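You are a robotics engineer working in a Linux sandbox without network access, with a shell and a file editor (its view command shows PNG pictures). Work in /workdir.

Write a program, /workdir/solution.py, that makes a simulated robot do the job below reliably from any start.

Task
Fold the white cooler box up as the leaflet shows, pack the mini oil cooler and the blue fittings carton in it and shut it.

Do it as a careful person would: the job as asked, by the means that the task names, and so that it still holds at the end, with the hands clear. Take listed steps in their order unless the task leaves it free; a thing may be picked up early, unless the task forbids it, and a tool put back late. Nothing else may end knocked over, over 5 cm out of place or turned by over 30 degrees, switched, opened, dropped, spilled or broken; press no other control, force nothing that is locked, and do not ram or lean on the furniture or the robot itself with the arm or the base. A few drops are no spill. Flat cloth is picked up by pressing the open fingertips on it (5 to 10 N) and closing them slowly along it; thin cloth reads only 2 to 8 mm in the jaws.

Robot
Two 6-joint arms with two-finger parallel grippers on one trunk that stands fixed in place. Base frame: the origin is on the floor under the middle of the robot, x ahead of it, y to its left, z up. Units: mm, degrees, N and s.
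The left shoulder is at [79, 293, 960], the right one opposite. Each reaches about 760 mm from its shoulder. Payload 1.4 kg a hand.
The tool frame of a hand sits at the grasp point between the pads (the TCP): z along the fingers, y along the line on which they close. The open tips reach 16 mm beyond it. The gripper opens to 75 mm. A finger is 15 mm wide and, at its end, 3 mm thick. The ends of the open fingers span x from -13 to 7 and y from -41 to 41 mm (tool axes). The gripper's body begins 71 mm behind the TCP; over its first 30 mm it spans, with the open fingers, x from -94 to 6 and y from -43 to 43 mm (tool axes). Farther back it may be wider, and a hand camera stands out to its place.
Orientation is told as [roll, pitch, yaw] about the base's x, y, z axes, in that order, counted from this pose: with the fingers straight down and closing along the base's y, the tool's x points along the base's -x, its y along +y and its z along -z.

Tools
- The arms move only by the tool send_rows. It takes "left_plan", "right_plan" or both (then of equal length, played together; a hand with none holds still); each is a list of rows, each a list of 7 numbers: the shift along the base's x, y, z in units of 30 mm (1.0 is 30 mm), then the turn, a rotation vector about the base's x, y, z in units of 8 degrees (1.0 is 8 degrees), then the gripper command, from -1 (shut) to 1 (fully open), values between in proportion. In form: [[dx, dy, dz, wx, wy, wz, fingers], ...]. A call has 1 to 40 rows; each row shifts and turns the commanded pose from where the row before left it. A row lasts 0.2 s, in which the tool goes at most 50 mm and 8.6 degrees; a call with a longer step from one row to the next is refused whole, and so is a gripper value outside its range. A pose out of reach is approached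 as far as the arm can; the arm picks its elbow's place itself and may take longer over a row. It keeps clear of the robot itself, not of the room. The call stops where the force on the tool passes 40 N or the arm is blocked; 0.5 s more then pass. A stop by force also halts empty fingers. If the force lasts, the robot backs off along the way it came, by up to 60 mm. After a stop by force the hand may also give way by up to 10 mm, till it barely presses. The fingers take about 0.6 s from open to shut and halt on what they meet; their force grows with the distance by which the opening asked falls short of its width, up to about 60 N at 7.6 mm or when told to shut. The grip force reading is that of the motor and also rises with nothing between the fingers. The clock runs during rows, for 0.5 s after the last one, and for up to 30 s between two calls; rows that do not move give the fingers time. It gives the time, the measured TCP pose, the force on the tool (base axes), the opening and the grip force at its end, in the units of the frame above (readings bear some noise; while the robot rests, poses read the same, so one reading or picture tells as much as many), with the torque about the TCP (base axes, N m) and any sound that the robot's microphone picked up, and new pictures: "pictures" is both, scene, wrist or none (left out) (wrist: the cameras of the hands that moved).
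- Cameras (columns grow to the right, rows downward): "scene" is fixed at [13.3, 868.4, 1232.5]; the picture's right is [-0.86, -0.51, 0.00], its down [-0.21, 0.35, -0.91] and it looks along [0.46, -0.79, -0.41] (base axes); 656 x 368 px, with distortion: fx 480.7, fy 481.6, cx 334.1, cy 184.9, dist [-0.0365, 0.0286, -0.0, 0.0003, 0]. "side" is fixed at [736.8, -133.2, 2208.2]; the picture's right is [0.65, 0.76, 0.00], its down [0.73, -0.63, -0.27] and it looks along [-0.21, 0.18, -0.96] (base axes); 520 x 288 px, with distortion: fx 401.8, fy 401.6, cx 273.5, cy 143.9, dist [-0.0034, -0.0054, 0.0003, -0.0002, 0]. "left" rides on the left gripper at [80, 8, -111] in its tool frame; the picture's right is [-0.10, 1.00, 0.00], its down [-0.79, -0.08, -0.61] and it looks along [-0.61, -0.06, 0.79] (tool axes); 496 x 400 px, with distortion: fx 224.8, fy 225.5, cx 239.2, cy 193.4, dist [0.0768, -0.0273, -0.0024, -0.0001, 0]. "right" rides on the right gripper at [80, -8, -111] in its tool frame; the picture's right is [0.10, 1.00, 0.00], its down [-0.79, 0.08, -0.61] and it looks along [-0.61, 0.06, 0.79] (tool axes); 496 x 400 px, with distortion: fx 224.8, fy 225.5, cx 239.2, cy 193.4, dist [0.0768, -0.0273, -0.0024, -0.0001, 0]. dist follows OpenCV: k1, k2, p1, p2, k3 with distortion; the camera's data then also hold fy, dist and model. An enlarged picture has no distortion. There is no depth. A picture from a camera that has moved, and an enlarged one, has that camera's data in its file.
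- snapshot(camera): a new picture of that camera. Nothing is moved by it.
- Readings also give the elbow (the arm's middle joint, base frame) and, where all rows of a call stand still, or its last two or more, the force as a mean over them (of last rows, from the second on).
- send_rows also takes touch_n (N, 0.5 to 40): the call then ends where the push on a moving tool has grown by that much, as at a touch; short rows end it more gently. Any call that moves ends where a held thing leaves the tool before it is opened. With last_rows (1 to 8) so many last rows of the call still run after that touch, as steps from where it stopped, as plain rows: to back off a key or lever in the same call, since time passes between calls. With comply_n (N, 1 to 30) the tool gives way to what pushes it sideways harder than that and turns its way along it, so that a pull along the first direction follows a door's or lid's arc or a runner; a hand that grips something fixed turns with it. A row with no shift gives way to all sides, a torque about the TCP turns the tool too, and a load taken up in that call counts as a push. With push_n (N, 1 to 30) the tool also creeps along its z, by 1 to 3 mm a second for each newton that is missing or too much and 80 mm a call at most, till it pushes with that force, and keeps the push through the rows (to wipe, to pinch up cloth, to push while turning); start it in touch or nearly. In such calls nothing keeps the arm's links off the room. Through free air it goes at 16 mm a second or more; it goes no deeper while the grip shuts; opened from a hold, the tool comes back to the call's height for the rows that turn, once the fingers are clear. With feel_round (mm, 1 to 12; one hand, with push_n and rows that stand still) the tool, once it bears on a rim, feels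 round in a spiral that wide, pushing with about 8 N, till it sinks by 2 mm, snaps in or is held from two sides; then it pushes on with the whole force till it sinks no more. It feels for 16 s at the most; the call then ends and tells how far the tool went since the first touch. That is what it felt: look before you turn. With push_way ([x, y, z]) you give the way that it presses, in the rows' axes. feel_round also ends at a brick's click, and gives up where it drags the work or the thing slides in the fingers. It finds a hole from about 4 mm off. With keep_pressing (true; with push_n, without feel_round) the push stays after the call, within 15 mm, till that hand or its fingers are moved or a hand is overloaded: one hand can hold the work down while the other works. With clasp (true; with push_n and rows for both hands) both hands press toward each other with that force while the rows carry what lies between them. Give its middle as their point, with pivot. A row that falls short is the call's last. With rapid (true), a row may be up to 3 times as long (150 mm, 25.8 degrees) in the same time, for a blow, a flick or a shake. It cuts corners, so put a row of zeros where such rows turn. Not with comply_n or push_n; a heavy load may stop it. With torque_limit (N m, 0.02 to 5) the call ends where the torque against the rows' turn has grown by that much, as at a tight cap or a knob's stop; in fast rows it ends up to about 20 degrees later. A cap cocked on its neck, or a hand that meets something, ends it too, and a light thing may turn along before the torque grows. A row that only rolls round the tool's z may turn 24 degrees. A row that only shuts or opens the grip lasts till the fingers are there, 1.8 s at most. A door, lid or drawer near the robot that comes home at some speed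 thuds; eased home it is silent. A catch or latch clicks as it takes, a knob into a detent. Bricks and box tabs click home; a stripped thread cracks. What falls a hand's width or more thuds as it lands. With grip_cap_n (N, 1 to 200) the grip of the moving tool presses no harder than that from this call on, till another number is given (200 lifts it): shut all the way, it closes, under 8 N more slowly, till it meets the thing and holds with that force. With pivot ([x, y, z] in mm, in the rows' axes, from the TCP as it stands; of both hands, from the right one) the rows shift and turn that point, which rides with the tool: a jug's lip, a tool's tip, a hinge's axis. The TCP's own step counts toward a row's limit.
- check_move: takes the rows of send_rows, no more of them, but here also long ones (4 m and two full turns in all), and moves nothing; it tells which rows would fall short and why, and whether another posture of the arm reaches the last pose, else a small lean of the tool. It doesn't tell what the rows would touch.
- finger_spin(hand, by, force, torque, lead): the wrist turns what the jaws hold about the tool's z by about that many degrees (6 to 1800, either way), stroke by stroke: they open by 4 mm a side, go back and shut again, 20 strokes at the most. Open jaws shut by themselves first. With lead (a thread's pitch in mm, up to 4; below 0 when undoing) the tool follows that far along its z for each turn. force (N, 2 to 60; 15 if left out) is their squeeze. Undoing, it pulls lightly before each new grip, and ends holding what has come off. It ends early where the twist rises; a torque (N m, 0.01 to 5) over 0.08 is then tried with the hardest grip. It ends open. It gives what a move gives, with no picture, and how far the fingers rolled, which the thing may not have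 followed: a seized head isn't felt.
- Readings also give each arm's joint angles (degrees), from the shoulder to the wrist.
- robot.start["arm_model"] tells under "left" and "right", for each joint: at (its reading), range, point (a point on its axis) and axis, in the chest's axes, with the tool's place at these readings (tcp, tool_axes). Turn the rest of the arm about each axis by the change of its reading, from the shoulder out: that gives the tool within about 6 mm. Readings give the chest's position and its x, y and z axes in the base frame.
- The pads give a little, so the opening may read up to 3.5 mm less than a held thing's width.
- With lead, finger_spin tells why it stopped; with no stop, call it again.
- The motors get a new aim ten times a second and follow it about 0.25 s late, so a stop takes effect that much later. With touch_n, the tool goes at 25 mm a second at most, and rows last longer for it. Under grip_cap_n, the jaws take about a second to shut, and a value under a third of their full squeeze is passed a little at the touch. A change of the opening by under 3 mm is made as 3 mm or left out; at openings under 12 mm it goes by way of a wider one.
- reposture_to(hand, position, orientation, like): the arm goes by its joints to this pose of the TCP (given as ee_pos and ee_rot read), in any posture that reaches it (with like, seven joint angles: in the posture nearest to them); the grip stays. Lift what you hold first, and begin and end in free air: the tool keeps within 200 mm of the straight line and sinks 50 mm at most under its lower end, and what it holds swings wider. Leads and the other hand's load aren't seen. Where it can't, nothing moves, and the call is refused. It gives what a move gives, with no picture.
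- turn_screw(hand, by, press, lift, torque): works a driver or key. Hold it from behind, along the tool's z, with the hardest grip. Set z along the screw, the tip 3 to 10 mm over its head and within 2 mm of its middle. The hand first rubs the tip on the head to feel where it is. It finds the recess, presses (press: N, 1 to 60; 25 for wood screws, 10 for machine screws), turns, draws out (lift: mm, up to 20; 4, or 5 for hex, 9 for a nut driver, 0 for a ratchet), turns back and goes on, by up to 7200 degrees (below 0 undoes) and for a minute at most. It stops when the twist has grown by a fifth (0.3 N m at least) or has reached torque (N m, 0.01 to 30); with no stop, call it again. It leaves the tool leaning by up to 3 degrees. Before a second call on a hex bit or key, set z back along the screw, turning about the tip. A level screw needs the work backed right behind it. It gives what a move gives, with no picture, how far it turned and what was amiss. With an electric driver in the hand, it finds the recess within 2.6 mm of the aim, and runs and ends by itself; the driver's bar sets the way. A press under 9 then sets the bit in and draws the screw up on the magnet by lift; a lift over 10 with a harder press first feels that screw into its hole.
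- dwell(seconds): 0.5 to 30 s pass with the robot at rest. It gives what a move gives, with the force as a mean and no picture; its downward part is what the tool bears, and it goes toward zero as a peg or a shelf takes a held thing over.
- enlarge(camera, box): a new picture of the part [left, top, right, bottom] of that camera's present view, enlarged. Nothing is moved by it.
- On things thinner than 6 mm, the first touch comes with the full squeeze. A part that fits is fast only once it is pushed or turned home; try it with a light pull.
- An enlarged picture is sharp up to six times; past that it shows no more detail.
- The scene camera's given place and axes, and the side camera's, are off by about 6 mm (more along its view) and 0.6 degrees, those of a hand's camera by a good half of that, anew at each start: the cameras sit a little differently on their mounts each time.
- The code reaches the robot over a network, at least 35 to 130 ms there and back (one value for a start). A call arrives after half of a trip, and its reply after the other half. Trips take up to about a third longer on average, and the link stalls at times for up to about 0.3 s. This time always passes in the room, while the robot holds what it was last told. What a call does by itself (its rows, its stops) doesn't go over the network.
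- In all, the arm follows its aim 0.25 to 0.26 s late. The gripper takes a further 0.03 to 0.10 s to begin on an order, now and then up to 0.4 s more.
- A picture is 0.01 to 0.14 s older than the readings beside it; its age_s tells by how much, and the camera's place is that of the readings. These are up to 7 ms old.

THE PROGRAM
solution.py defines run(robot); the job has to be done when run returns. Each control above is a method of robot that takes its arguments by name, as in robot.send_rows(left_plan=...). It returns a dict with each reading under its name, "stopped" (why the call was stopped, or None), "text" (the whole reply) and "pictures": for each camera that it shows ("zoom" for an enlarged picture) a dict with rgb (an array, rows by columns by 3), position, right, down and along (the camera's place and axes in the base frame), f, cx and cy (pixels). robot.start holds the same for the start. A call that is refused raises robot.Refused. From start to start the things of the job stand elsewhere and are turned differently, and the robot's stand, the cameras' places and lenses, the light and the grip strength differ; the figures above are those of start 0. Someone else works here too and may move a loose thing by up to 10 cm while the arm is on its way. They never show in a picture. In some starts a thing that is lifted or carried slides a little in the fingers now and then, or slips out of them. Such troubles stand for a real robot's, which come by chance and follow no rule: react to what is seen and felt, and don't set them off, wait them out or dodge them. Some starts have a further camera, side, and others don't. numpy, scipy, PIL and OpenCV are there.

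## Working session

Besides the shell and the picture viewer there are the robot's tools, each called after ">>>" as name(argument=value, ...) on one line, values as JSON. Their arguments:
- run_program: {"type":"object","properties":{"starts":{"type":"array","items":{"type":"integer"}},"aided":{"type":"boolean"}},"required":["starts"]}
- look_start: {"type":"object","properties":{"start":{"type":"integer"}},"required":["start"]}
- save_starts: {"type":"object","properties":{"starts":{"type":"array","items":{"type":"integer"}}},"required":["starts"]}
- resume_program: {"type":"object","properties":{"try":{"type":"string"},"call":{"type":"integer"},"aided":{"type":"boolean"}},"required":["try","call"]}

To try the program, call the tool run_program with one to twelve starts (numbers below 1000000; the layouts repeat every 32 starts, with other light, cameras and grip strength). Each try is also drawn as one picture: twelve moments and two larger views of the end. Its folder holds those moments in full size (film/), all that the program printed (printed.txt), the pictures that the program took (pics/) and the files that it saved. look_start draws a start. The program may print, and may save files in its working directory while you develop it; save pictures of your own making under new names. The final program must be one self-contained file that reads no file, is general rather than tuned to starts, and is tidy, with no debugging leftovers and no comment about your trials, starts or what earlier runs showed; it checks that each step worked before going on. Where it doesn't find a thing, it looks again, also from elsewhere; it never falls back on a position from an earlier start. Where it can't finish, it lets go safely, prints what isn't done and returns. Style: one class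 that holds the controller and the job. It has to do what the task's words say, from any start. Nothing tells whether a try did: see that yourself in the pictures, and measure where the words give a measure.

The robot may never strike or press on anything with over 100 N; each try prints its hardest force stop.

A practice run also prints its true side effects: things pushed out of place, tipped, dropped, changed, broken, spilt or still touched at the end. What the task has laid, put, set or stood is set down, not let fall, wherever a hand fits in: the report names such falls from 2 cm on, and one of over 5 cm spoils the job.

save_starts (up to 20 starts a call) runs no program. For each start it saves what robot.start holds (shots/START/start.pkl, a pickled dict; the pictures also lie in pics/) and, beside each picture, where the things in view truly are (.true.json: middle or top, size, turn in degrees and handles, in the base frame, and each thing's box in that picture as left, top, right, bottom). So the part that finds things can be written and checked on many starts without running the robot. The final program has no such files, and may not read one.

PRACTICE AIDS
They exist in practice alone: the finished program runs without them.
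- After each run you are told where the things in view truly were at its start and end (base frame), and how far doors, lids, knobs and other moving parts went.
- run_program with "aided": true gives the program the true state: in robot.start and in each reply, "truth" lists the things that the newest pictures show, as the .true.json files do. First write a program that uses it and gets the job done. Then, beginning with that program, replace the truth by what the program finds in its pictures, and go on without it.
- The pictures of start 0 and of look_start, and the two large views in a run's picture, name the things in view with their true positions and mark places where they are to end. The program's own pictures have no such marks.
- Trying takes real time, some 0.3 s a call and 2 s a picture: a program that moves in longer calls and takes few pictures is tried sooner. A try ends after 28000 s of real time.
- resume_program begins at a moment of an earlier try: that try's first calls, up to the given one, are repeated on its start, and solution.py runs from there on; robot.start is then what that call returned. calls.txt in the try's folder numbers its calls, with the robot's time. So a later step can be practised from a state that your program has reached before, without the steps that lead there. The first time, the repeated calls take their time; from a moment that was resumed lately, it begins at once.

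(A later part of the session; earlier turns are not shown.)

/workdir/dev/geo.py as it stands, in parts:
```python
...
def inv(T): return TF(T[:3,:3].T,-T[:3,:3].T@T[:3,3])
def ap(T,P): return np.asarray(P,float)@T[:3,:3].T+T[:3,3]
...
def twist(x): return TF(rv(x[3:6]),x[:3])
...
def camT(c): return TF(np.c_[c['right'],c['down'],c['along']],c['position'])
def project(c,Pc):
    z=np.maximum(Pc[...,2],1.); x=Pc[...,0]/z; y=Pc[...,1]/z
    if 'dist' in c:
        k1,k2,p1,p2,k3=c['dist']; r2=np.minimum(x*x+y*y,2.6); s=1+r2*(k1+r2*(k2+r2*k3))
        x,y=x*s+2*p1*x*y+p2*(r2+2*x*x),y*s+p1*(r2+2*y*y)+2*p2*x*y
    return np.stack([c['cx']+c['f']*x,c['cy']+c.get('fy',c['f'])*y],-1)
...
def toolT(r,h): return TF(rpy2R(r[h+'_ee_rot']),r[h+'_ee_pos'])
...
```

>>> run_program(starts=[0,2,5,10,13,14,7,19], aided=true)

```text
start 0: the program ran to its end; ended at 10 s after 12 calls; force stops 0; side effects: none; picture: runs/065_start0/film.png
truly, at the start (base frame, mm): white cooler box middle [494.0, 169.0, 741.0], turned -20.0 degrees; mini oil cooler middle [511.0, -96.0, 753.0], turned -24.0 degrees; white cooler box inside top [494.0, 171.0, 743.0], turned -20.0 degrees; blue fittings carton middle [360.0, -95.0, 753.0], turned -100.0 degrees; white cooler box left side middle [387.0, 209.0, 741.0], turned to 0.0 degrees (shut 90.0, open 0.0); white cooler box left front ear middle [353.0, 118.0, 741.0], turned to -0.0 degrees (shut 90.0, open 0.0); white cooler box left back ear middle [419.0, 296.0, 741.0], turned to 0.0 degrees (shut 90.0, open 0.0); white cooler box front wall middle [461.0, 81.0, 741.0], turned to -0.0 degrees (shut 90.0, open 0.0); white cooler box wall top middle [452.0, 56.0, 741.0], turned to -0.0 degrees (shut 90.0, open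 0.0); white cooler box inner wall middle [443.0, 33.0, 741.0], turned to 0.0 degrees (shut 90.0, open 0.0); white cooler box back wall middle [526.0, 258.0, 741.0], turned to -0.0 degrees (shut 90.0, open 0.0); white cooler box left lid wing middle [461.0, 380.0, 741.0], turned to 0.0 degrees (shut 90.0, open 0.0); white cooler box right side middle [601.0, 130.0, 741.0], turned to 0.0 degrees (shut 90.0, open 0.0); white cooler box right front ear middle [567.0, 39.0, 741.0], turned to -0.0 degrees (shut 90.0, open 0.0); white cooler box lid middle [557.0, 341.0, 741.0], turned to 0.0 degrees (shut 90.0, open 0.0); white cooler box right back ear middle [633.0, 218.0, 741.0], turned to 0.0 degrees (shut 90.0, open 0.0)
truly, at the end (base frame, mm): white cooler box middle [494.0, 169.0, 741.0], turned -20.0 degrees; mini oil cooler middle [511.0, -96.0, 753.0], turned -24.0 degrees; white cooler box inside top [494.0, 171.0, 743.0], turned -20.0 degrees; blue fittings carton middle [360.0, -95.0, 753.0], turned -100.0 degrees; white cooler box left back ear middle [419.0, 296.0, 741.0], turned to 0.0 degrees (shut 90.0, open 0.0); white cooler box inner wall middle [443.0, 33.0, 741.0], turned to 0.0 degrees (shut 90.0, open 0.0); white cooler box left lid wing middle [461.0, 380.0, 741.0], turned to 0.0 degrees (shut 90.0, open 0.0); white cooler box wall top middle [452.0, 56.0, 741.0], turned to -0.0 degrees (shut 90.0, open 0.0); white cooler box left side middle [387.0, 209.0, 741.0], turned to 0.0 degrees (shut 90.0, open 0.0); white cooler box front wall middle [461.0, 81.0, 741.0], turned to -0.0 degrees (shut 90.0, open 0.0); white cooler box left front ear middle [353.0, 118.0, 741.0], turned to -0.0 degrees (shut 90.0, open 0.0); white cooler box back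 wall middle [526.0, 258.0, 741.0], turned to -0.0 degrees (shut 90.0, open 0.0); white cooler box lid middle [557.0, 341.0, 741.0], turned to 0.0 degrees (shut 90.0, open 0.0); white cooler box right front ear middle [567.0, 39.0, 741.0], turned to -0.0 degrees (shut 90.0, open 0.0); white cooler box lid flap middle [586.0, 420.0, 741.0], turned to 0.0 degrees (shut 90.0, open 0.0); white cooler box right back ear middle [633.0, 218.0, 741.0], turned to 0.0 degrees (shut 90.0, open 0.0)
truly, parts that move: white cooler box left side turns from 90 (shut) to 0 (open) degrees: 0 at the start, 0 to 0 on the way, 0 at the end; white cooler box left front ear turns from 90 (shut) to 0 (open) degrees: -0 at the start, -0 to -0 on the way, -0 at the end; white cooler box left back ear turns from 90 (shut) to 0 (open) degrees: 0 at the start, 0 to 0 on the way, 0 at the end; white cooler box front wall turns from 90 (shut) to 0 (open) degrees: -0 at the start, -0 to -0 on the way, -0 at the end; white cooler box wall top turns from 90 (shut) to 0 (open) degrees: -0 at the start, -0 to -0 on the way, -0 at the end; white cooler box inner wall turns from 90 (shut) to 0 (open) degrees: 0 at the start, 0 to 0 on the way, 0 at the end; white cooler box back wall turns from 90 (shut) to 0 (open) degrees: -0 at the start, -0 to -0 on the way, -0 at the end; white cooler box left lid wing turns from 90 (shut) to 0 (open) degrees: 0 at the start, 0 to 0 on the way, 0 at the end

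start 2: the program ran to its end; ended at 8 s after 12 calls; force stops 0; side effects: none; picture: runs/065_start2/film.png
truly, at the start (base frame, mm): white cooler box middle [399.0, 226.0, 741.0], turned -40.0 degrees; mini oil cooler middle [420.0, -91.0, 753.0], turned 22.0 degrees; white cooler box inside top [400.0, 227.0, 743.0], turned -40.0 degrees; blue fittings carton middle [328.0, 9.0, 753.0], turned 11.0 degrees; white cooler box left side middle [312.0, 300.0, 741.0], turned to 0.0 degrees (shut 90.0, open 0.0); white cooler box left front ear middle [249.0, 226.0, 741.0], turned to -0.0 degrees (shut 90.0, open 0.0); white cooler box left back ear middle [372.0, 371.0, 741.0], turned to 0.0 degrees (shut 90.0, open 0.0); white cooler box front wall middle [337.0, 154.0, 741.0], turned to -0.0 degrees (shut 90.0, open 0.0); white cooler box wall top middle [321.0, 134.0, 741.0], turned to -0.0 degrees (shut 90.0, open 0.0); white cooler box inner wall middle [304.0, 115.0, 741.0], turned to 0.0 degrees (shut 90.0, open 0.0); white cooler box back wall middle [460.0, 297.0, 741.0], turned to -0.0 degrees (shut 90.0, open 0.0); white cooler box left lid wing middle [440.0, 435.0, 741.0], turned to 0.0 degrees (shut 90.0, open 0.0); white cooler box right side middle [485.0, 152.0, 741.0], turned to 0.0 degrees (shut 90.0, open 0.0); white cooler box right front ear middle [423.0, 78.0, 741.0], turned to -0.0 degrees (shut 90.0, open 0.0); white cooler box lid middle [517.0, 365.0, 741.0], turned to 0.0 degrees (shut 90.0, open 0.0); white cooler box right back ear middle [546.0, 223.0, 741.0], turned to 0.0 degrees (shut 90.0, open 0.0)
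truly, at the end (base frame, mm): white cooler box middle [399.0, 226.0, 741.0], turned -40.0 degrees; mini oil cooler middle [420.0, -91.0, 753.0], turned 22.0 degrees; white cooler box inside top [400.0, 227.0, 743.0], turned -40.0 degrees; blue fittings carton middle [328.0, 9.0, 753.0], turned 11.0 degrees; white cooler box inner wall middle [304.0, 115.0, 741.0], turned to 0.0 degrees (shut 90.0, open 0.0); white cooler box right front ear middle [423.0, 78.0, 741.0], turned to -0.0 degrees (shut 90.0, open 0.0); white cooler box wall top middle [321.0, 134.0, 741.0], turned to -0.0 degrees (shut 90.0, open 0.0); white cooler box front wall middle [337.0, 154.0, 741.0], turned to -0.0 degrees (shut 90.0, open 0.0); white cooler box left back ear middle [372.0, 371.0, 741.0], turned to 0.0 degrees (shut 90.0, open 0.0); white cooler box left side middle [312.0, 300.0, 741.0], turned to 0.0 degrees (shut 90.0, open 0.0); white cooler box back wall middle [460.0, 297.0, 741.0], turned to -0.0 degrees (shut 90.0, open 0.0); white cooler box left lid wing middle [440.0, 435.0, 741.0], turned to 0.0 degrees (shut 90.0, open 0.0); white cooler box right side middle [485.0, 152.0, 741.0], turned to 0.0 degrees (shut 90.0, open 0.0); white cooler box left front ear middle [249.0, 226.0, 741.0], turned to -0.0 degrees (shut 90.0, open 0.0); white cooler box lid middle [517.0, 365.0, 741.0], turned to 0.0 degrees (shut 90.0, open 0.0); white cooler box right back ear middle [546.0, 223.0, 741.0], turned to 0.0 degrees (shut 90.0, open 0.0)
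truly, parts that move: white cooler box left side turns from 90 (shut) to 0 (open) degrees: 0 at the start, 0 to 0 on the way, 0 at the end; white cooler box left front ear turns from 90 (shut) to 0 (open) degrees: -0 at the start, -0 to -0 on the way, -0 at the end; white cooler box left back ear turns from 90 (shut) to 0 (open) degrees: 0 at the start, 0 to 0 on the way, 0 at the end; white cooler box front wall turns from 90 (shut) to 0 (open) degrees: -0 at the start, -0 to -0 on the way, -0 at the end; white cooler box wall top turns from 90 (shut) to 0 (open) degrees: -0 at the start, -0 to -0 on the way, -0 at the end; white cooler box inner wall turns from 90 (shut) to 0 (open) degrees: 0 at the start, 0 to 0 on the way, 0 at the end; white cooler box back wall turns from 90 (shut) to 0 (open) degrees: -0 at the start, -0 to -0 on the way, -0 at the end; white cooler box left lid wing turns from 90 (shut) to 0 (open) degrees: 0 at the start, 0 to 0 on the way, 0 at the end

start 5: the program ran to its end; ended at 10 s after 12 calls; force stops 0; side effects: none; picture: runs/065_start5/film.png
truly, at the start (base frame, mm): white cooler box middle [435.0, 35.0, 741.0], turned 21.0 degrees; mini oil cooler middle [445.0, -208.0, 753.0], turned 168.0 degrees; white cooler box inside top [435.0, 37.0, 743.0], turned 21.0 degrees; blue fittings carton middle [324.0, -217.0, 753.0], turned -93.0 degrees; white cooler box left back ear middle [296.0, 83.0, 741.0], turned to 0.0 degrees (shut 90.0, open 0.0); white cooler box back wall middle [402.0, 124.0, 741.0], turned to -0.0 degrees (shut 90.0, open 0.0); white cooler box left lid wing middle [273.0, 173.0, 741.0], turned to 0.0 degrees (shut 90.0, open 0.0); white cooler box left side middle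 [329.0, -5.0, 741.0], turned to 0.0 degrees (shut 90.0, open 0.0); white cooler box lid middle [371.0, 207.0, 741.0], turned to 0.0 degrees (shut 90.0, open 0.0); white cooler box lid flap middle [341.0, 286.0, 741.0], turned to 0.0 degrees (shut 90.0, open 0.0); white cooler box left front ear middle [363.0, -95.0, 741.0], turned to -0.0 degrees (shut 90.0, open 0.0); white cooler box right back ear middle [509.0, 163.0, 741.0], turned to 0.0 degrees (shut 90.0, open 0.0); white cooler box right lid wing middle [467.0, 246.0, 741.0], turned to 0.0 degrees (shut 90.0, open 0.0); white cooler box front wall middle [469.0, -53.0, 741.0], turned to -0.0 degrees (shut 90.0, open 0.0); white cooler box right side middle [542.0, 76.0, 741.0], turned to 0.0 degrees (shut 90.0, open 0.0); white cooler box wall top middle [478.0, -77.0, 741.0], turned to -0.0 degrees (shut 90.0, open 0.0)
truly, at the end (base frame, mm): white cooler box middle [435.0, 35.0, 741.0], turned 21.0 degrees; mini oil cooler middle [445.0, -208.0, 753.0], turned 168.0 degrees; white cooler box inside top [435.0, 37.0, 743.0], turned 21.0 degrees; blue fittings carton middle [324.0, -217.0, 753.0], turned -93.0 degrees; white cooler box left front ear middle [363.0, -95.0, 741.0], turned to -0.0 degrees (shut 90.0, open 0.0); white cooler box lid flap middle [341.0, 286.0, 741.0], turned to 0.0 degrees (shut 90.0, open 0.0); white cooler box lid middle [371.0, 207.0, 741.0], turned to 0.0 degrees (shut 90.0, open 0.0); white cooler box right lid wing middle [467.0, 246.0, 741.0], turned to 0.0 degrees (shut 90.0, open 0.0); white cooler box inner wall middle [487.0, -101.0, 741.0], turned to 0.0 degrees (shut 90.0, open 0.0); white cooler box wall top middle [478.0, -77.0, 741.0], turned to -0.0 degrees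 (shut 90.0, open 0.0); white cooler box left side middle [329.0, -5.0, 741.0], turned to 0.0 degrees (shut 90.0, open 0.0); white cooler box front wall middle [469.0, -53.0, 741.0], turned to -0.0 degrees (shut 90.0, open 0.0); white cooler box left lid wing middle [273.0, 173.0, 741.0], turned to 0.0 degrees (shut 90.0, open 0.0); white cooler box back wall middle [402.0, 124.0, 741.0], turned to -0.0 degrees (shut 90.0, open 0.0); white cooler box right back ear middle [509.0, 163.0, 741.0], turned to 0.0 degrees (shut 90.0, open 0.0); white cooler box left back ear middle [296.0, 83.0, 741.0], turned to 0.0 degrees (shut 90.0, open 0.0)
truly, parts that move: white cooler box left back ear turns from 90 (shut) to 0 (open) degrees: 0 at the start, 0 to 0 on the way, 0 at the end; white cooler box back wall turns from 90 (shut) to 0 (open) degrees: -0 at the start, -0 to -0 on the way, -0 at the end; white cooler box left lid wing turns from 90 (shut) to 0 (open) degrees: 0 at the start, 0 to 0 on the way, 0 at the end; white cooler box left side turns from 90 (shut) to 0 (open) degrees: 0 at the start, 0 to 0 on the way, 0 at the end; white cooler box lid turns from 90 (shut) to 0 (open) degrees: 0 at the start, 0 to 0 on the way, 0 at the end; white cooler box lid flap turns from 90 (shut) to 0 (open) degrees: 0 at the start, 0 to 0 on the way, 0 at the end; white cooler box left front ear turns from 90 (shut) to 0 (open) degrees: -0 at the start, -0 to -0 on the way, -0 at the end; white cooler box right back ear turns from 90 (shut) to 0 (open) degrees: 0 at the start, 0 to 0 on the way, 0 at the end

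start 10: the program ran to its end; ended at 9 s after 12 calls; force stops 0; side effects: none; picture: runs/065_start10/film.png
truly, at the start (base frame, mm): white cooler box middle [433.0, -16.0, 741.0], turned -72.0 degrees; mini oil cooler middle [583.0, -263.0, 753.0], turned 40.0 degrees; white cooler box inside top [435.0, -15.0, 743.0], turned -72.0 degrees; blue fittings carton middle [413.0, -254.0, 753.0], turned 122.0 degrees; folded blue t-shirt middle [482.0, 516.0, 769.0], turned -89.0 degrees; folded blue t-shirt middle [490.0, 507.0, 749.0], turned -91.0 degrees; white cooler box right front ear middle [377.0, -154.0, 741.0], turned to -0.0 degrees (shut 90.0, open 0.0); white cooler box inner wall middle [295.0, -61.0, 741.0], turned to 0.0 degrees (shut 90.0, open 0.0); white cooler box wall top middle [319.0, -53.0, 741.0], turned to -0.0 degrees (shut 90.0, open 0.0); white cooler box right side middle [469.0, -124.0, 741.0], turned to 0.0 degrees (shut 90.0, open 0.0); white cooler box front wall middle [344.0, -45.0, 741.0], turned to -0.0 degrees (shut 90.0, open 0.0); white cooler box left side middle [397.0, 93.0, 741.0], turned to 0.0 degrees (shut 90.0, open 0.0); white cooler box left back ear middle [486.0, 122.0, 741.0], turned to 0.0 degrees (shut 90.0, open 0.0); white cooler box left front ear middle [306.0, 62.0, 741.0], turned to -0.0 degrees (shut 90.0, open 0.0); white cooler box right back ear middle [558.0, -94.0, 741.0], turned to 0.0 degrees (shut 90.0, open 0.0); white cooler box left lid wing middle [577.0, 142.0, 741.0], turned to 0.0 degrees (shut 90.0, open 0.0)
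truly, at the end (base frame, mm): white cooler box middle [433.0, -16.0, 741.0], turned -72.0 degrees; mini oil cooler middle [639.0, -258.0, 753.0], turned 42.0 degrees; white cooler box inside top [435.0, -15.0, 743.0], turned -72.0 degrees; blue fittings carton middle [413.0, -254.0, 753.0], turned 122.0 degrees; white cooler box right front ear middle [377.0, -154.0, 741.0], turned to -0.0 degrees (shut 90.0, open 0.0); white cooler box right side middle [469.0, -124.0, 741.0], turned to 0.0 degrees (shut 90.0, open 0.0); white cooler box right back ear middle [558.0, -94.0, 741.0], turned to 0.0 degrees (shut 90.0, open 0.0); white cooler box front wall middle [344.0, -45.0, 741.0], turned to -0.0 degrees (shut 90.0, open 0.0); white cooler box wall top middle [319.0, -53.0, 741.0], turned to -0.0 degrees (shut 90.0, open 0.0); white cooler box inner wall middle [295.0, -61.0, 741.0], turned to 0.0 degrees (shut 90.0, open 0.0); folded blue t-shirt middle [482.0, 516.0, 769.0], turned -89.0 degrees; folded blue t-shirt middle [490.0, 507.0, 749.0], turned -91.0 degrees; white cooler box left side middle [397.0, 93.0, 741.0], turned to 0.0 degrees (shut 90.0, open 0.0); white cooler box left back ear middle [486.0, 122.0, 741.0], turned to 0.0 degrees (shut 90.0, open 0.0); white cooler box back wall middle [523.0, 14.0, 741.0], turned to -0.0 degrees (shut 90.0, open 0.0); white cooler box right lid wing middle [642.0, -56.0, 741.0], turned to 0.0 degrees (shut 90.0, open 0.0)
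truly, parts that move: white cooler box right front ear turns from 90 (shut) to 0 (open) degrees: -0 at the start, -0 to -0 on the way, -0 at the end; white cooler box inner wall turns from 90 (shut) to 0 (open) degrees: 0 at the start, 0 to 0 on the way, 0 at the end; white cooler box wall top turns from 90 (shut) to 0 (open) degrees: -0 at the start, -0 to -0 on the way, -0 at the end; white cooler box right side turns from 90 (shut) to 0 (open) degrees: 0 at the start, 0 to 0 on the way, 0 at the end; white cooler box front wall turns from 90 (shut) to 0 (open) degrees: -0 at the start, -0 to -0 on the way, -0 at the end; white cooler box left side turns from 90 (shut) to 0 (open) degrees: 0 at the start, 0 to 0 on the way, 0 at the end; white cooler box left back ear turns from 90 (shut) to 0 (open) degrees: 0 at the start, 0 to 0 on the way, 0 at the end; white cooler box left front ear turns from 90 (shut) to 0 (open) degrees: -0 at the start, -0 to -0 on the way, -0 at the end

start 13: the program ran to its end; ended at 8 s after 12 calls; force stops 0; side effects: none; picture: runs/065_start13/film.png
truly, at the start (base frame, mm): white cooler box middle [382.0, 23.0, 741.0], turned -27.0 degrees; mini oil cooler middle [566.0, -169.0, 753.0], turned 166.0 degrees; white cooler box inside top [383.0, 24.0, 743.0], turned -27.0 degrees; blue fittings carton middle [400.0, -263.0, 753.0], turned 25.0 degrees; white cooler box left side middle [280.0, 75.0, 741.0], turned to 0.0 degrees (shut 90.0, open 0.0); white cooler box left front ear middle [236.0, -11.0, 741.0], turned to -0.0 degrees (shut 90.0, open 0.0); white cooler box left back ear middle [323.0, 158.0, 741.0], turned to 0.0 degrees (shut 90.0, open 0.0); white cooler box front wall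 middle [339.0, -61.0, 741.0], turned to -0.0 degrees (shut 90.0, open 0.0); white cooler box back wall middle [425.0, 107.0, 741.0], turned to -0.0 degrees (shut 90.0, open 0.0); white cooler box wall top middle [327.0, -84.0, 741.0], turned to -0.0 degrees (shut 90.0, open 0.0); white cooler box inner wall middle [315.0, -107.0, 741.0], turned to 0.0 degrees (shut 90.0, open 0.0); white cooler box left lid wing middle [375.0, 236.0, 741.0], turned to 0.0 degrees (shut 90.0, open 0.0); white cooler box lid middle [466.0, 186.0, 741.0], turned to 0.0 degrees (shut 90.0, open 0.0); white cooler box right side middle [483.0, -30.0, 741.0], turned to 0.0 degrees (shut 90.0, open 0.0); white cooler box right front ear middle [439.0, -115.0, 741.0], turned to -0.0 degrees (shut 90.0, open 0.0); white cooler box right back ear middle [526.0, 54.0, 741.0], turned to 0.0 degrees (shut 90.0, open 0.0)
truly, at the end (base frame, mm): white cooler box middle [382.0, 23.0, 741.0], turned -27.0 degrees; mini oil cooler middle [566.0, -169.0, 753.0], turned 166.0 degrees; white cooler box inside top [383.0, 24.0, 743.0], turned -27.0 degrees; blue fittings carton middle [400.0, -263.0, 753.0], turned 25.0 degrees; white cooler box right front ear middle [439.0, -115.0, 741.0], turned to -0.0 degrees (shut 90.0, open 0.0); white cooler box left lid wing middle [375.0, 236.0, 741.0], turned to 0.0 degrees (shut 90.0, open 0.0); white cooler box inner wall middle [315.0, -107.0, 741.0], turned to 0.0 degrees (shut 90.0, open 0.0); white cooler box wall top middle [327.0, -84.0, 741.0], turned to -0.0 degrees (shut 90.0, open 0.0); white cooler box front wall middle [339.0, -61.0, 741.0], turned to -0.0 degrees (shut 90.0, open 0.0); white cooler box lid flap middle [504.0, 261.0, 741.0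], turned to 0.0 degrees (shut 90.0, open 0.0); white cooler box lid middle [466.0, 186.0, 741.0], turned to 0.0 degrees (shut 90.0, open 0.0); white cooler box left back ear middle [323.0, 158.0, 741.0], turned to 0.0 degrees (shut 90.0, open 0.0); folded blue t-shirt middle [432.0, 516.0, 769.0], turned -89.0 degrees; folded blue t-shirt middle [440.0, 507.0, 749.0], turned -91.0 degrees; white cooler box right side middle [483.0, -30.0, 741.0], turned to 0.0 degrees (shut 90.0, open 0.0); white cooler box back wall middle [425.0, 107.0, 741.0], turned to -0.0 degrees (shut 90.0, open 0.0)
truly, parts that move: white cooler box left side turns from 90 (shut) to 0 (open) degrees: 0 at the start, 0 to 0 on the way, 0 at the end; white cooler box left front ear turns from 90 (shut) to 0 (open) degrees: -0 at the start, -0 to -0 on the way, -0 at the end; white cooler box left back ear turns from 90 (shut) to 0 (open) degrees: 0 at the start, 0 to 0 on the way, 0 at the end; white cooler box front wall turns from 90 (shut) to 0 (open) degrees: -0 at the start, -0 to -0 on the way, -0 at the end; white cooler box back wall turns from 90 (shut) to 0 (open) degrees: -0 at the start, -0 to -0 on the way, -0 at the end; white cooler box wall top turns from 90 (shut) to 0 (open) degrees: -0 at the start, -0 to -0 on the way, -0 at the end; white cooler box inner wall turns from 90 (shut) to 0 (open) degrees: 0 at the start, 0 to 0 on the way, 0 at the end; white cooler box left lid wing turns from 90 (shut) to 0 (open) degrees: 0 at the start, 0 to 0 on the way, 0 at the end

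start 14: the program ran to its end; ended at 13 s after 12 calls; force stops 0; side effects: none; picture: runs/065_start14/film.png
truly, at the start (base frame, mm): white cooler box middle [422.0, 74.0, 741.0], turned -113.0 degrees; mini oil cooler middle [533.0, -186.0, 753.0], turned -86.0 degrees; white cooler box inside top [423.0, 73.0, 743.0], turned -113.0 degrees; blue fittings carton middle [416.0, -210.0, 753.0], turned -94.0 degrees; folded blue t-shirt middle [432.0, 566.0, 769.0], turned -89.0 degrees; folded blue t-shirt middle [440.0, 557.0, 749.0], turned -91.0 degrees; white cooler box left front ear middle [377.0, 217.0, 741.0], turned to -0.0 degrees (shut 90.0, open 0.0); white cooler box inner wall middle [288.0, 131.0, 741.0], turned to 0.0 degrees (shut 90.0, open 0.0); white cooler box wall top middle [311.0, 121.0, 741.0], turned to -0.0 degrees (shut 90.0, open 0.0); white cooler box left side middle [466.0, 179.0, 741.0], turned to 0.0 degrees (shut 90.0, open 0.0); white cooler box front wall middle [335.0, 111.0, 741.0], turned to -0.0 degrees (shut 90.0, open 0.0)
truly, at the end (base frame, mm): white cooler box middle [422.0, 74.0, 741.0], turned -113.0 degrees; mini oil cooler middle [533.0, -186.0, 753.0], turned -86.0 degrees; white cooler box inside top [423.0, 73.0, 743.0], turned -113.0 degrees; blue fittings carton middle [416.0, -210.0, 753.0], turned -94.0 degrees; white cooler box right back ear middle [463.0, -68.0, 741.0], turned to 0.0 degrees (shut 90.0, open 0.0); white cooler box left front ear middle [377.0, 217.0, 741.0], turned to -0.0 degrees (shut 90.0, open 0.0); white cooler box right lid wing middle [552.0, -95.0, 741.0], turned to 0.0 degrees (shut 90.0, open 0.0); white cooler box right side middle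 [377.0, -31.0, 741.0], turned to 0.0 degrees (shut 90.0, open 0.0); white cooler box left side middle [466.0, 179.0, 741.0], turned to 0.0 degrees (shut 90.0, open 0.0); white cooler box inner wall middle [288.0, 131.0, 741.0], turned to 0.0 degrees (shut 90.0, open 0.0); white cooler box right front ear middle [288.0, 7.0, 741.0], turned to -0.0 degrees (shut 90.0, open 0.0); white cooler box wall top middle [311.0, 121.0, 741.0], turned to -0.0 degrees (shut 90.0, open 0.0); white cooler box front wall middle [335.0, 111.0, 741.0], turned to -0.0 degrees (shut 90.0, open 0.0); white cooler box back wall middle [508.0, 37.0, 741.0], turned to -0.0 degrees (shut 90.0, open 0.0); folded blue t-shirt middle [432.0, 566.0, 769.0], turned -89.0 degrees; white cooler box lid middle [590.0, 2.0, 741.0], turned to -0.0 degrees (shut 90.0, open 0.0)
truly, parts that move: white cooler box left front ear turns from 90 (shut) to 0 (open) degrees: -0 at the start, -0 to -0 on the way, -0 at the end; white cooler box inner wall turns from 90 (shut) to 0 (open) degrees: 0 at the start, 0 to 0 on the way, 0 at the end; white cooler box wall top turns from 90 (shut) to 0 (open) degrees: -0 at the start, -0 to -0 on the way, -0 at the end; white cooler box left side turns from 90 (shut) to 0 (open) degrees: 0 at the start, 0 to 0 on the way, 0 at the end; white cooler box front wall turns from 90 (shut) to 0 (open) degrees: -0 at the start, -0 to -0 on the way, -0 at the end; white cooler box right side turns from 90 (shut) to 0 (open) degrees: 0 at the start, 0 to 0 on the way, 0 at the end; white cooler box right back ear turns from 90 (shut) to 0 (open) degrees: 0 at the start, 0 to 0 on the way, 0 at the end; white cooler box right front ear turns from 90 (shut) to 0 (open) degrees: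 -0 at the start, -0 to -0 on the way, -0 at the end

start 7: the program ran to its end; ended at 9 s after 12 calls; force stops 0; side effects: none; picture: runs/065_start7/film.png
truly, at the start (base frame, mm): white cooler box middle [361.0, 72.0, 741.0], turned -53.0 degrees; mini oil cooler middle [518.0, -102.0, 753.0], turned 15.0 degrees; white cooler box inside top [362.0, 73.0, 743.0], turned -53.0 degrees; blue fittings carton middle [274.0, -141.0, 753.0], turned 8.0 degrees; white cooler box left back ear middle [368.0, 219.0, 741.0], turned to 0.0 degrees (shut 90.0, open 0.0); white cooler box left side middle [293.0, 163.0, 741.0], turned to 0.0 degrees (shut 90.0, open 0.0); white cooler box back wall middle [437.0, 128.0, 741.0], turned to -0.0 degrees (shut 90.0, open 0.0); white cooler box left lid wing middle [448.0, 266.0, 741.0], turned to 0.0 degrees (shut 90.0, open 0.0); white cooler box lid middle [508.0, 181.0, 741.0], turned to 0.0 degrees (shut 90.0, open 0.0); white cooler box left front ear middle [215.0, 105.0, 741.0], turned to -0.0 degrees (shut 90.0, open 0.0); white cooler box front wall middle [285.0, 15.0, 741.0], turned to -0.0 degrees (shut 90.0, open 0.0); white cooler box wall top middle [265.0, 0.0, 741.0], turned to -0.0 degrees (shut 90.0, open 0.0); white cooler box right back ear middle [504.0, 36.0, 741.0], turned to 0.0 degrees (shut 90.0, open 0.0); white cooler box right side middle [429.0, -20.0, 741.0], turned to 0.0 degrees (shut 90.0, open 0.0); white cooler box inner wall middle [244.0, -15.0, 741.0], turned to 0.0 degrees (shut 90.0, open 0.0); white cooler box right lid wing middle [572.0, 100.0, 741.0], turned to 0.0 degrees (shut 90.0, open 0.0)
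truly, at the end (base frame, mm): white cooler box middle [361.0, 72.0, 741.0], turned -53.0 degrees; mini oil cooler middle [518.0, -102.0, 753.0], turned 15.0 degrees; white cooler box inside top [362.0, 73.0, 743.0], turned -53.0 degrees; blue fittings carton middle [274.0, -141.0, 753.0], turned 8.0 degrees; white cooler box right front ear middle [352.0, -78.0, 741.0], turned to -0.0 degrees (shut 90.0, open 0.0); white cooler box inner wall middle [244.0, -15.0, 741.0], turned to 0.0 degrees (shut 90.0, open 0.0); white cooler box wall top middle [265.0, 0.0, 741.0], turned to -0.0 degrees (shut 90.0, open 0.0); white cooler box front wall middle [285.0, 15.0, 741.0], turned to -0.0 degrees (shut 90.0, open 0.0); white cooler box left lid wing middle [448.0, 266.0, 741.0], turned to 0.0 degrees (shut 90.0, open 0.0); white cooler box left back ear middle [368.0, 219.0, 741.0], turned to 0.0 degrees (shut 90.0, open 0.0); white cooler box right side middle [429.0, -20.0, 741.0], turned to 0.0 degrees (shut 90.0, open 0.0); white cooler box left side middle [293.0, 163.0, 741.0], turned to 0.0 degrees (shut 90.0, open 0.0); white cooler box left front ear middle [215.0, 105.0, 741.0], turned to -0.0 degrees (shut 90.0, open 0.0); white cooler box lid middle [508.0, 181.0, 741.0], turned to 0.0 degrees (shut 90.0, open 0.0); white cooler box back wall middle [437.0, 128.0, 741.0], turned to -0.0 degrees (shut 90.0, open 0.0); white cooler box lid flap middle [576.0, 232.0, 741.0], turned to 0.0 degrees (shut 90.0, open 0.0)
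truly, parts that move: white cooler box left back ear turns from 90 (shut) to 0 (open) degrees: 0 at the start, 0 to 0 on the way, 0 at the end; white cooler box left side turns from 90 (shut) to 0 (open) degrees: 0 at the start, 0 to 0 on the way, 0 at the end; white cooler box back wall turns from 90 (shut) to 0 (open) degrees: -0 at the start, -0 to -0 on the way, -0 at the end; white cooler box left lid wing turns from 90 (shut) to 0 (open) degrees: 0 at the start, 0 to 0 on the way, 0 at the end; white cooler box lid turns from 90 (shut) to 0 (open) degrees: 0 at the start, 0 to 0 on the way, 0 at the end; white cooler box left front ear turns from 90 (shut) to 0 (open) degrees: -0 at the start, -0 to -0 on the way, -0 at the end; white cooler box front wall turns from 90 (shut) to 0 (open) degrees: -0 at the start, -0 to -0 on the way, -0 at the end; white cooler box wall top turns from 90 (shut) to 0 (open) degrees: -0 at the start, -0 to -0 on the way, -0 at the end

start 19: the program ran to its end; ended at 12 s after 12 calls; force stops 0; side effects: none; picture: runs/065_start19/film.png
truly, at the start (base frame, mm): white cooler box middle [488.0, 207.0, 741.0], turned -83.0 degrees; mini oil cooler middle [542.0, -76.0, 753.0], turned -28.0 degrees; white cooler box inside top [490.0, 207.0, 743.0], turned -83.0 degrees; blue fittings carton middle [369.0, -22.0, 753.0], turned -58.0 degrees; white cooler box inner wall middle [343.0, 190.0, 741.0], turned to 0.0 degrees (shut 90.0, open 0.0); white cooler box wall top middle [369.0, 193.0, 741.0], turned to -0.0 degrees (shut 90.0, open 0.0); white cooler box front wall middle [394.0, 196.0, 741.0], turned to -0.0 degrees (shut 90.0, open 0.0); white cooler box right front ear middle [405.0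, 82.0, 741.0], turned to -0.0 degrees (shut 90.0, open 0.0); white cooler box left front ear middle [378.0, 309.0, 741.0], turned to -0.0 degrees (shut 90.0, open 0.0); white cooler box right side middle [502.0, 94.0, 741.0], turned to 0.0 degrees (shut 90.0, open 0.0); white cooler box left side middle [474.0, 320.0, 741.0], turned to 0.0 degrees (shut 90.0, open 0.0); white cooler box back wall middle [582.0, 218.0, 741.0], turned to -0.0 degrees (shut 90.0, open 0.0); white cooler box right back ear middle [594.0, 105.0, 741.0], turned to 0.0 degrees (shut 90.0, open 0.0); white cooler box left back ear middle [567.0, 331.0, 741.0], turned to 0.0 degrees (shut 90.0, open 0.0)
truly, at the end (base frame, mm): white cooler box middle [488.0, 207.0, 741.0], turned -83.0 degrees; mini oil cooler middle [542.0, -76.0, 753.0], turned -28.0 degrees; white cooler box inside top [490.0, 207.0, 743.0], turned -83.0 degrees; blue fittings carton middle [369.0, -22.0, 753.0], turned -58.0 degrees; white cooler box right front ear middle [405.0, 82.0, 741.0], turned to -0.0 degrees (shut 90.0, open 0.0); white cooler box left front ear middle [378.0, 309.0, 741.0], turned to -0.0 degrees (shut 90.0, open 0.0); white cooler box right side middle [502.0, 94.0, 741.0], turned to 0.0 degrees (shut 90.0, open 0.0); white cooler box left side middle [474.0, 320.0, 741.0], turned to 0.0 degrees (shut 90.0, open 0.0); white cooler box front wall middle [394.0, 196.0, 741.0], turned to -0.0 degrees (shut 90.0, open 0.0); white cooler box wall top middle [369.0, 193.0, 741.0], turned to -0.0 degrees (shut 90.0, open 0.0); white cooler box inner wall middle [343.0, 190.0, 741.0], turned to 0.0 degrees (shut 90.0, open 0.0); white cooler box left back ear middle [567.0, 331.0, 741.0], turned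 to 0.0 degrees (shut 90.0, open 0.0); white cooler box right back ear middle [594.0, 105.0, 741.0], turned to 0.0 degrees (shut 90.0, open 0.0); white cooler box back wall middle [582.0, 218.0, 741.0], turned to -0.0 degrees (shut 90.0, open 0.0); white cooler box left lid wing middle [660.0, 332.0, 741.0], turned to 0.0 degrees (shut 90.0, open 0.0); white cooler box right lid wing middle [685.0, 126.0, 741.0], turned to 0.0 degrees (shut 90.0, open 0.0)
truly, parts that move: white cooler box inner wall turns from 90 (shut) to 0 (open) degrees: 0 at the start, 0 to 0 on the way, 0 at the end; white cooler box wall top turns from 90 (shut) to 0 (open) degrees: -0 at the start, -0 to -0 on the way, -0 at the end; white cooler box front wall turns from 90 (shut) to 0 (open) degrees: -0 at the start, -0 to -0 on the way, -0 at the end; white cooler box right front ear turns from 90 (shut) to 0 (open) degrees: -0 at the start, -0 to -0 on the way, -0 at the end; white cooler box left front ear turns from 90 (shut) to 0 (open) degrees: -0 at the start, -0 to -0 on the way, -0 at the end; white cooler box right side turns from 90 (shut) to 0 (open) degrees: 0 at the start, 0 to 0 on the way, 0 at the end; white cooler box left side turns from 90 (shut) to 0 (open) degrees: 0 at the start, 0 to 0 on the way, 0 at the end; white cooler box back wall turns from 90 (shut) to 0 (open) degrees: -0 at the start, -0 to -0 on the way, -0 at the end
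```

```bash
cd /workdir; ls -la --time-style=full-iso runs/065*/log.pkl
```

```text
-rw-r--r-- 1 agent agent 7193449 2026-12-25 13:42:43.558798634 +0000 runs/065_start0/log.pkl
-rw-r--r-- 1 agent agent 7192711 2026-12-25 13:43:08.482799493 +0000 runs/065_start10/log.pkl
-rw-r--r-- 1 agent agent 7192386 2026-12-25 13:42:42.618798602 +0000 runs/065_start13/log.pkl
-rw-r--r-- 1 agent agent 7193993 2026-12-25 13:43:10.090799549 +0000 runs/065_start14/log.pkl
-rw-r--r-- 1 agent agent 7194330 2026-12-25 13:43:11.122799584 +0000 runs/065_start19/log.pkl
-rw-r--r-- 1 agent agent 7191819 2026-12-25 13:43:09.030799512 +0000 runs/065_start2/log.pkl
-rw-r--r-- 1 agent agent 7194130 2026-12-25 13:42:43.458798631 +0000 runs/065_start5/log.pkl
-rw-r--r-- 1 agent agent 7193175 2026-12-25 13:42:43.022798616 +0000 runs/065_start7/log.pkl
```

```bash
cd /workdir
python3 - <<'E'
import pickle,sys,glob,numpy as np,cv2
sys.path.insert(0,'dev')
rows=[]
for n in (0,10,13,14):
    L=pickle.load(open(f'runs/065_start{n}/log.pkl','rb'))
    P=[p['rgb'] for e in L[1:] for k,p in e[2].get('pictures',{}).items()]
    if n==0: print([(e[0],[(k,p['rgb'].shape) for k,p in e[2].get('pictures',{}).items()]) for e in L])
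    ims=[cv2.resize(P[i],(372,300),interpolation=cv2.INTER_AREA) for i in(0,3,5)]+[P[i][0:300,70:420] for i in(6,7)]
    rows.append(np.hstack(ims))
cv2.imwrite('/tmp/m.png',np.vstack(rows)[...,::-1])
E
```

```text
[('start', [('scene', (368, 656, 3)), ('right', (400, 496, 3)), ('left', (400, 496, 3)), ('side', (288, 520, 3))]), ('send_rows', []), ('snapshot', [('left', (400, 496, 3))]), ('enlarge', [('zoom', (394, 496, 3))]), ('snapshot', [('right', (400, 496, 3))]), ('enlarge', [('zoom', (394, 496, 3))]), ('send_rows', []), ('snapshot', [('left', (400, 496, 3))]), ('snapshot', [('right', (400, 496, 3))]), ('send_rows', []), ('snapshot', [('right', (400, 496, 3))]), ('send_rows', []), ('snapshot', [('right', (400, 496, 3))])]
```

View /tmp/m.png

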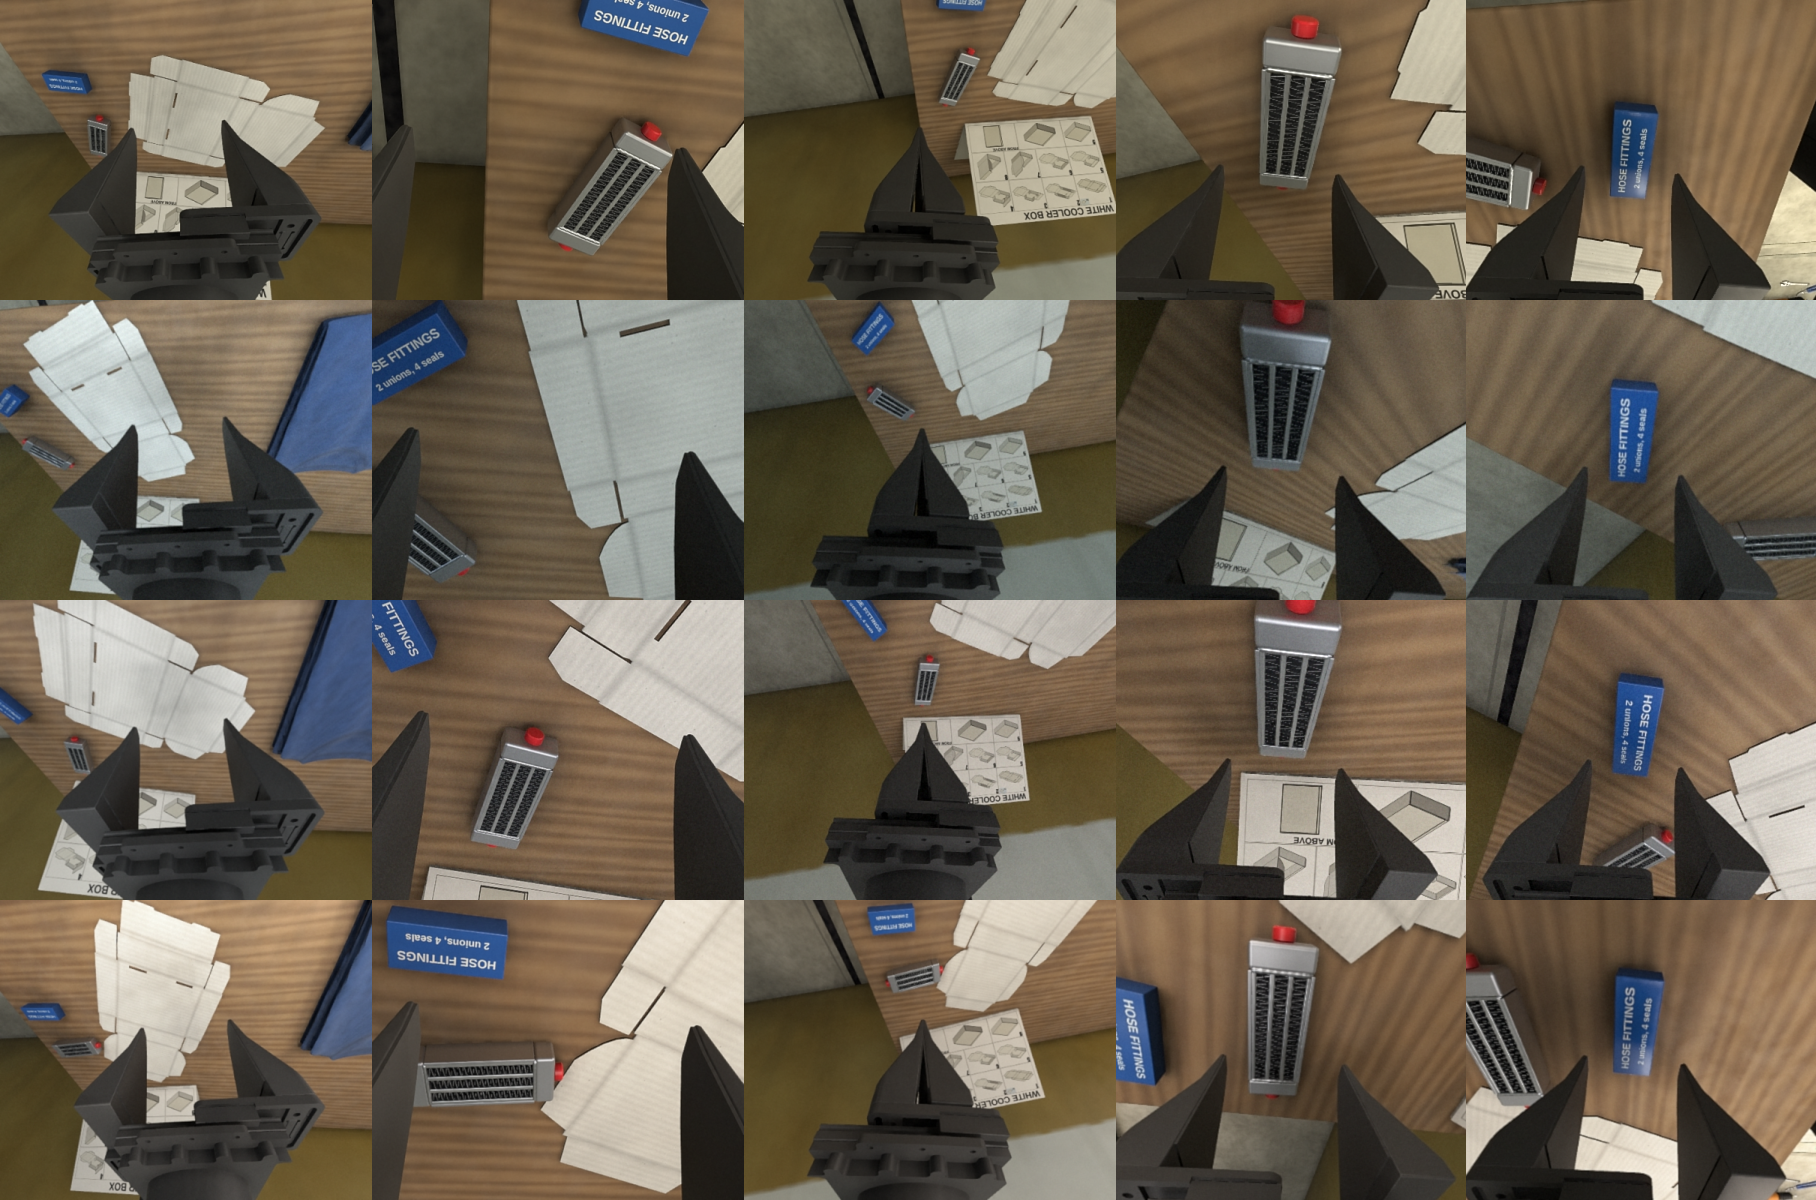

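```bash
cd /workdir; cat > /tmp/a.py <<'E'
import sys,pickle; sys.path.insert(0,'/workdir/dev')
from job import *
np.set_printoptions(precision=2,suppress=True,linewidth=200)
M=pickle.load(open('dev/model.pkl','rb')); ims=[]
for st in('10','42'):
  L=pickle.load(open(f'runs/007_start{st}/log.pkl','rb')); S=L[0][2]
  for i,h,sg in((4,'left',-1),(5,'left',1),(31,'right',-1),(32,'right',1)):
    z=L[i][2]['pictures']['zoom']; Tc=twist(M[st,h][2])@inv(toolT(S,h))@camT(S['pictures'][h])
    g=cv2.GaussianBlur(z['rgb'][...,0].astype('f4'),(0,0),1.); m=(g<np.percentile(g,4)*.5+.5*np.percentile(g,40)).astype('u1')
    P=np.array([(6.5,7,-10),(6.5,3,16),(6.5,0,16),(-5,0,16),(-30,0,-10)],float); P[:,1]=sg*(P[:,1]+37.5)
    uv=project(z,ap(inv(Tc),P)); im=cv2.resize(z['rgb'],None,fx=2,fy=2,interpolation=cv2.INTER_CUBIC)
    cv2.polylines(im,[(uv*2+.5).round().astype('i4')],False,(255,0,0),1); c=(uv[1]*2).astype(int)
    ims.append(np.pad(im,((300,300),(300,300),(0,0)))[c[1]+260:c[1]+680,c[0]+130:c[0]+470])
cv2.imwrite('/tmp/m.png',np.vstack([np.hstack(ims[:4]),np.hstack(ims[4:])])[...,::-1])
E
python3 /tmp/a.py
```

```text
(no output)
```

View /tmp/m.png

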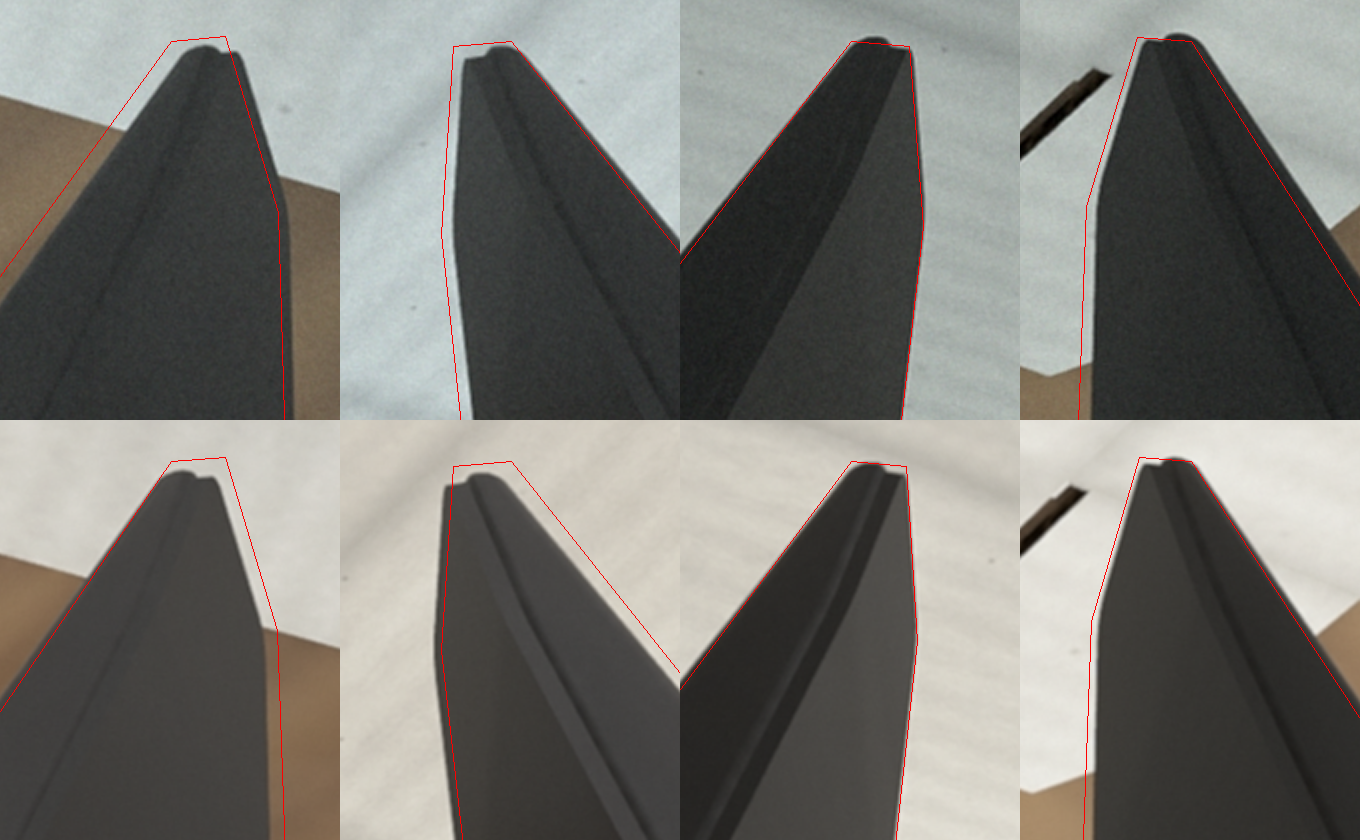

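```bash
cd /workdir; ls runs/064_start10 runs/064_start10/film runs/048_start10/film | head -50 | tr '\n' ' '; df -h /workdir | tail -1; python3 - <<'E'
import cv2,glob,numpy as np
f=[sorted(glob.glob(f'runs/{r}_start10/film/*'))[-1] for r in('048','055','061','064')]; print(f)
ims=[cv2.imread(x) for x in f]; print([i.shape for i in ims])
cv2.imwrite('/tmp/m.png',np.vstack([np.hstack(ims[:2]),np.hstack(ims[2:])]))
E
```

```text
runs/048_start10/film: 00_95s.png 01_108s.png 02_114s.png 03_129s.png 04_139s.png 05_156s.png 06_166s.png 07_187s.png 08_197s.png 09_222s.png 10_237s.png 11_258s.png  runs/064_start10: calls.txt film film.png log.pkl printed.txt solution.py  runs/064_start10/film: 00_508s.png 01_508s.png 02_536s.png 03_536s.png 04_536s.png 05_536s.png 06_569s.png 07_569s.png 08_569s.png 09_569s.png 10_582s.png 11_582s.png /dev/vda        252G  2.2G   79G   3% /
['runs/048_start10/film/11_258s.png', 'runs/055_start10/film/11_455s.png', 'runs/061_start10/film/11_571s.png', 'runs/064_start10/film/11_582s.png']
[(400, 640, 3), (400, 640, 3), (400, 640, 3), (400, 640, 3)]
```

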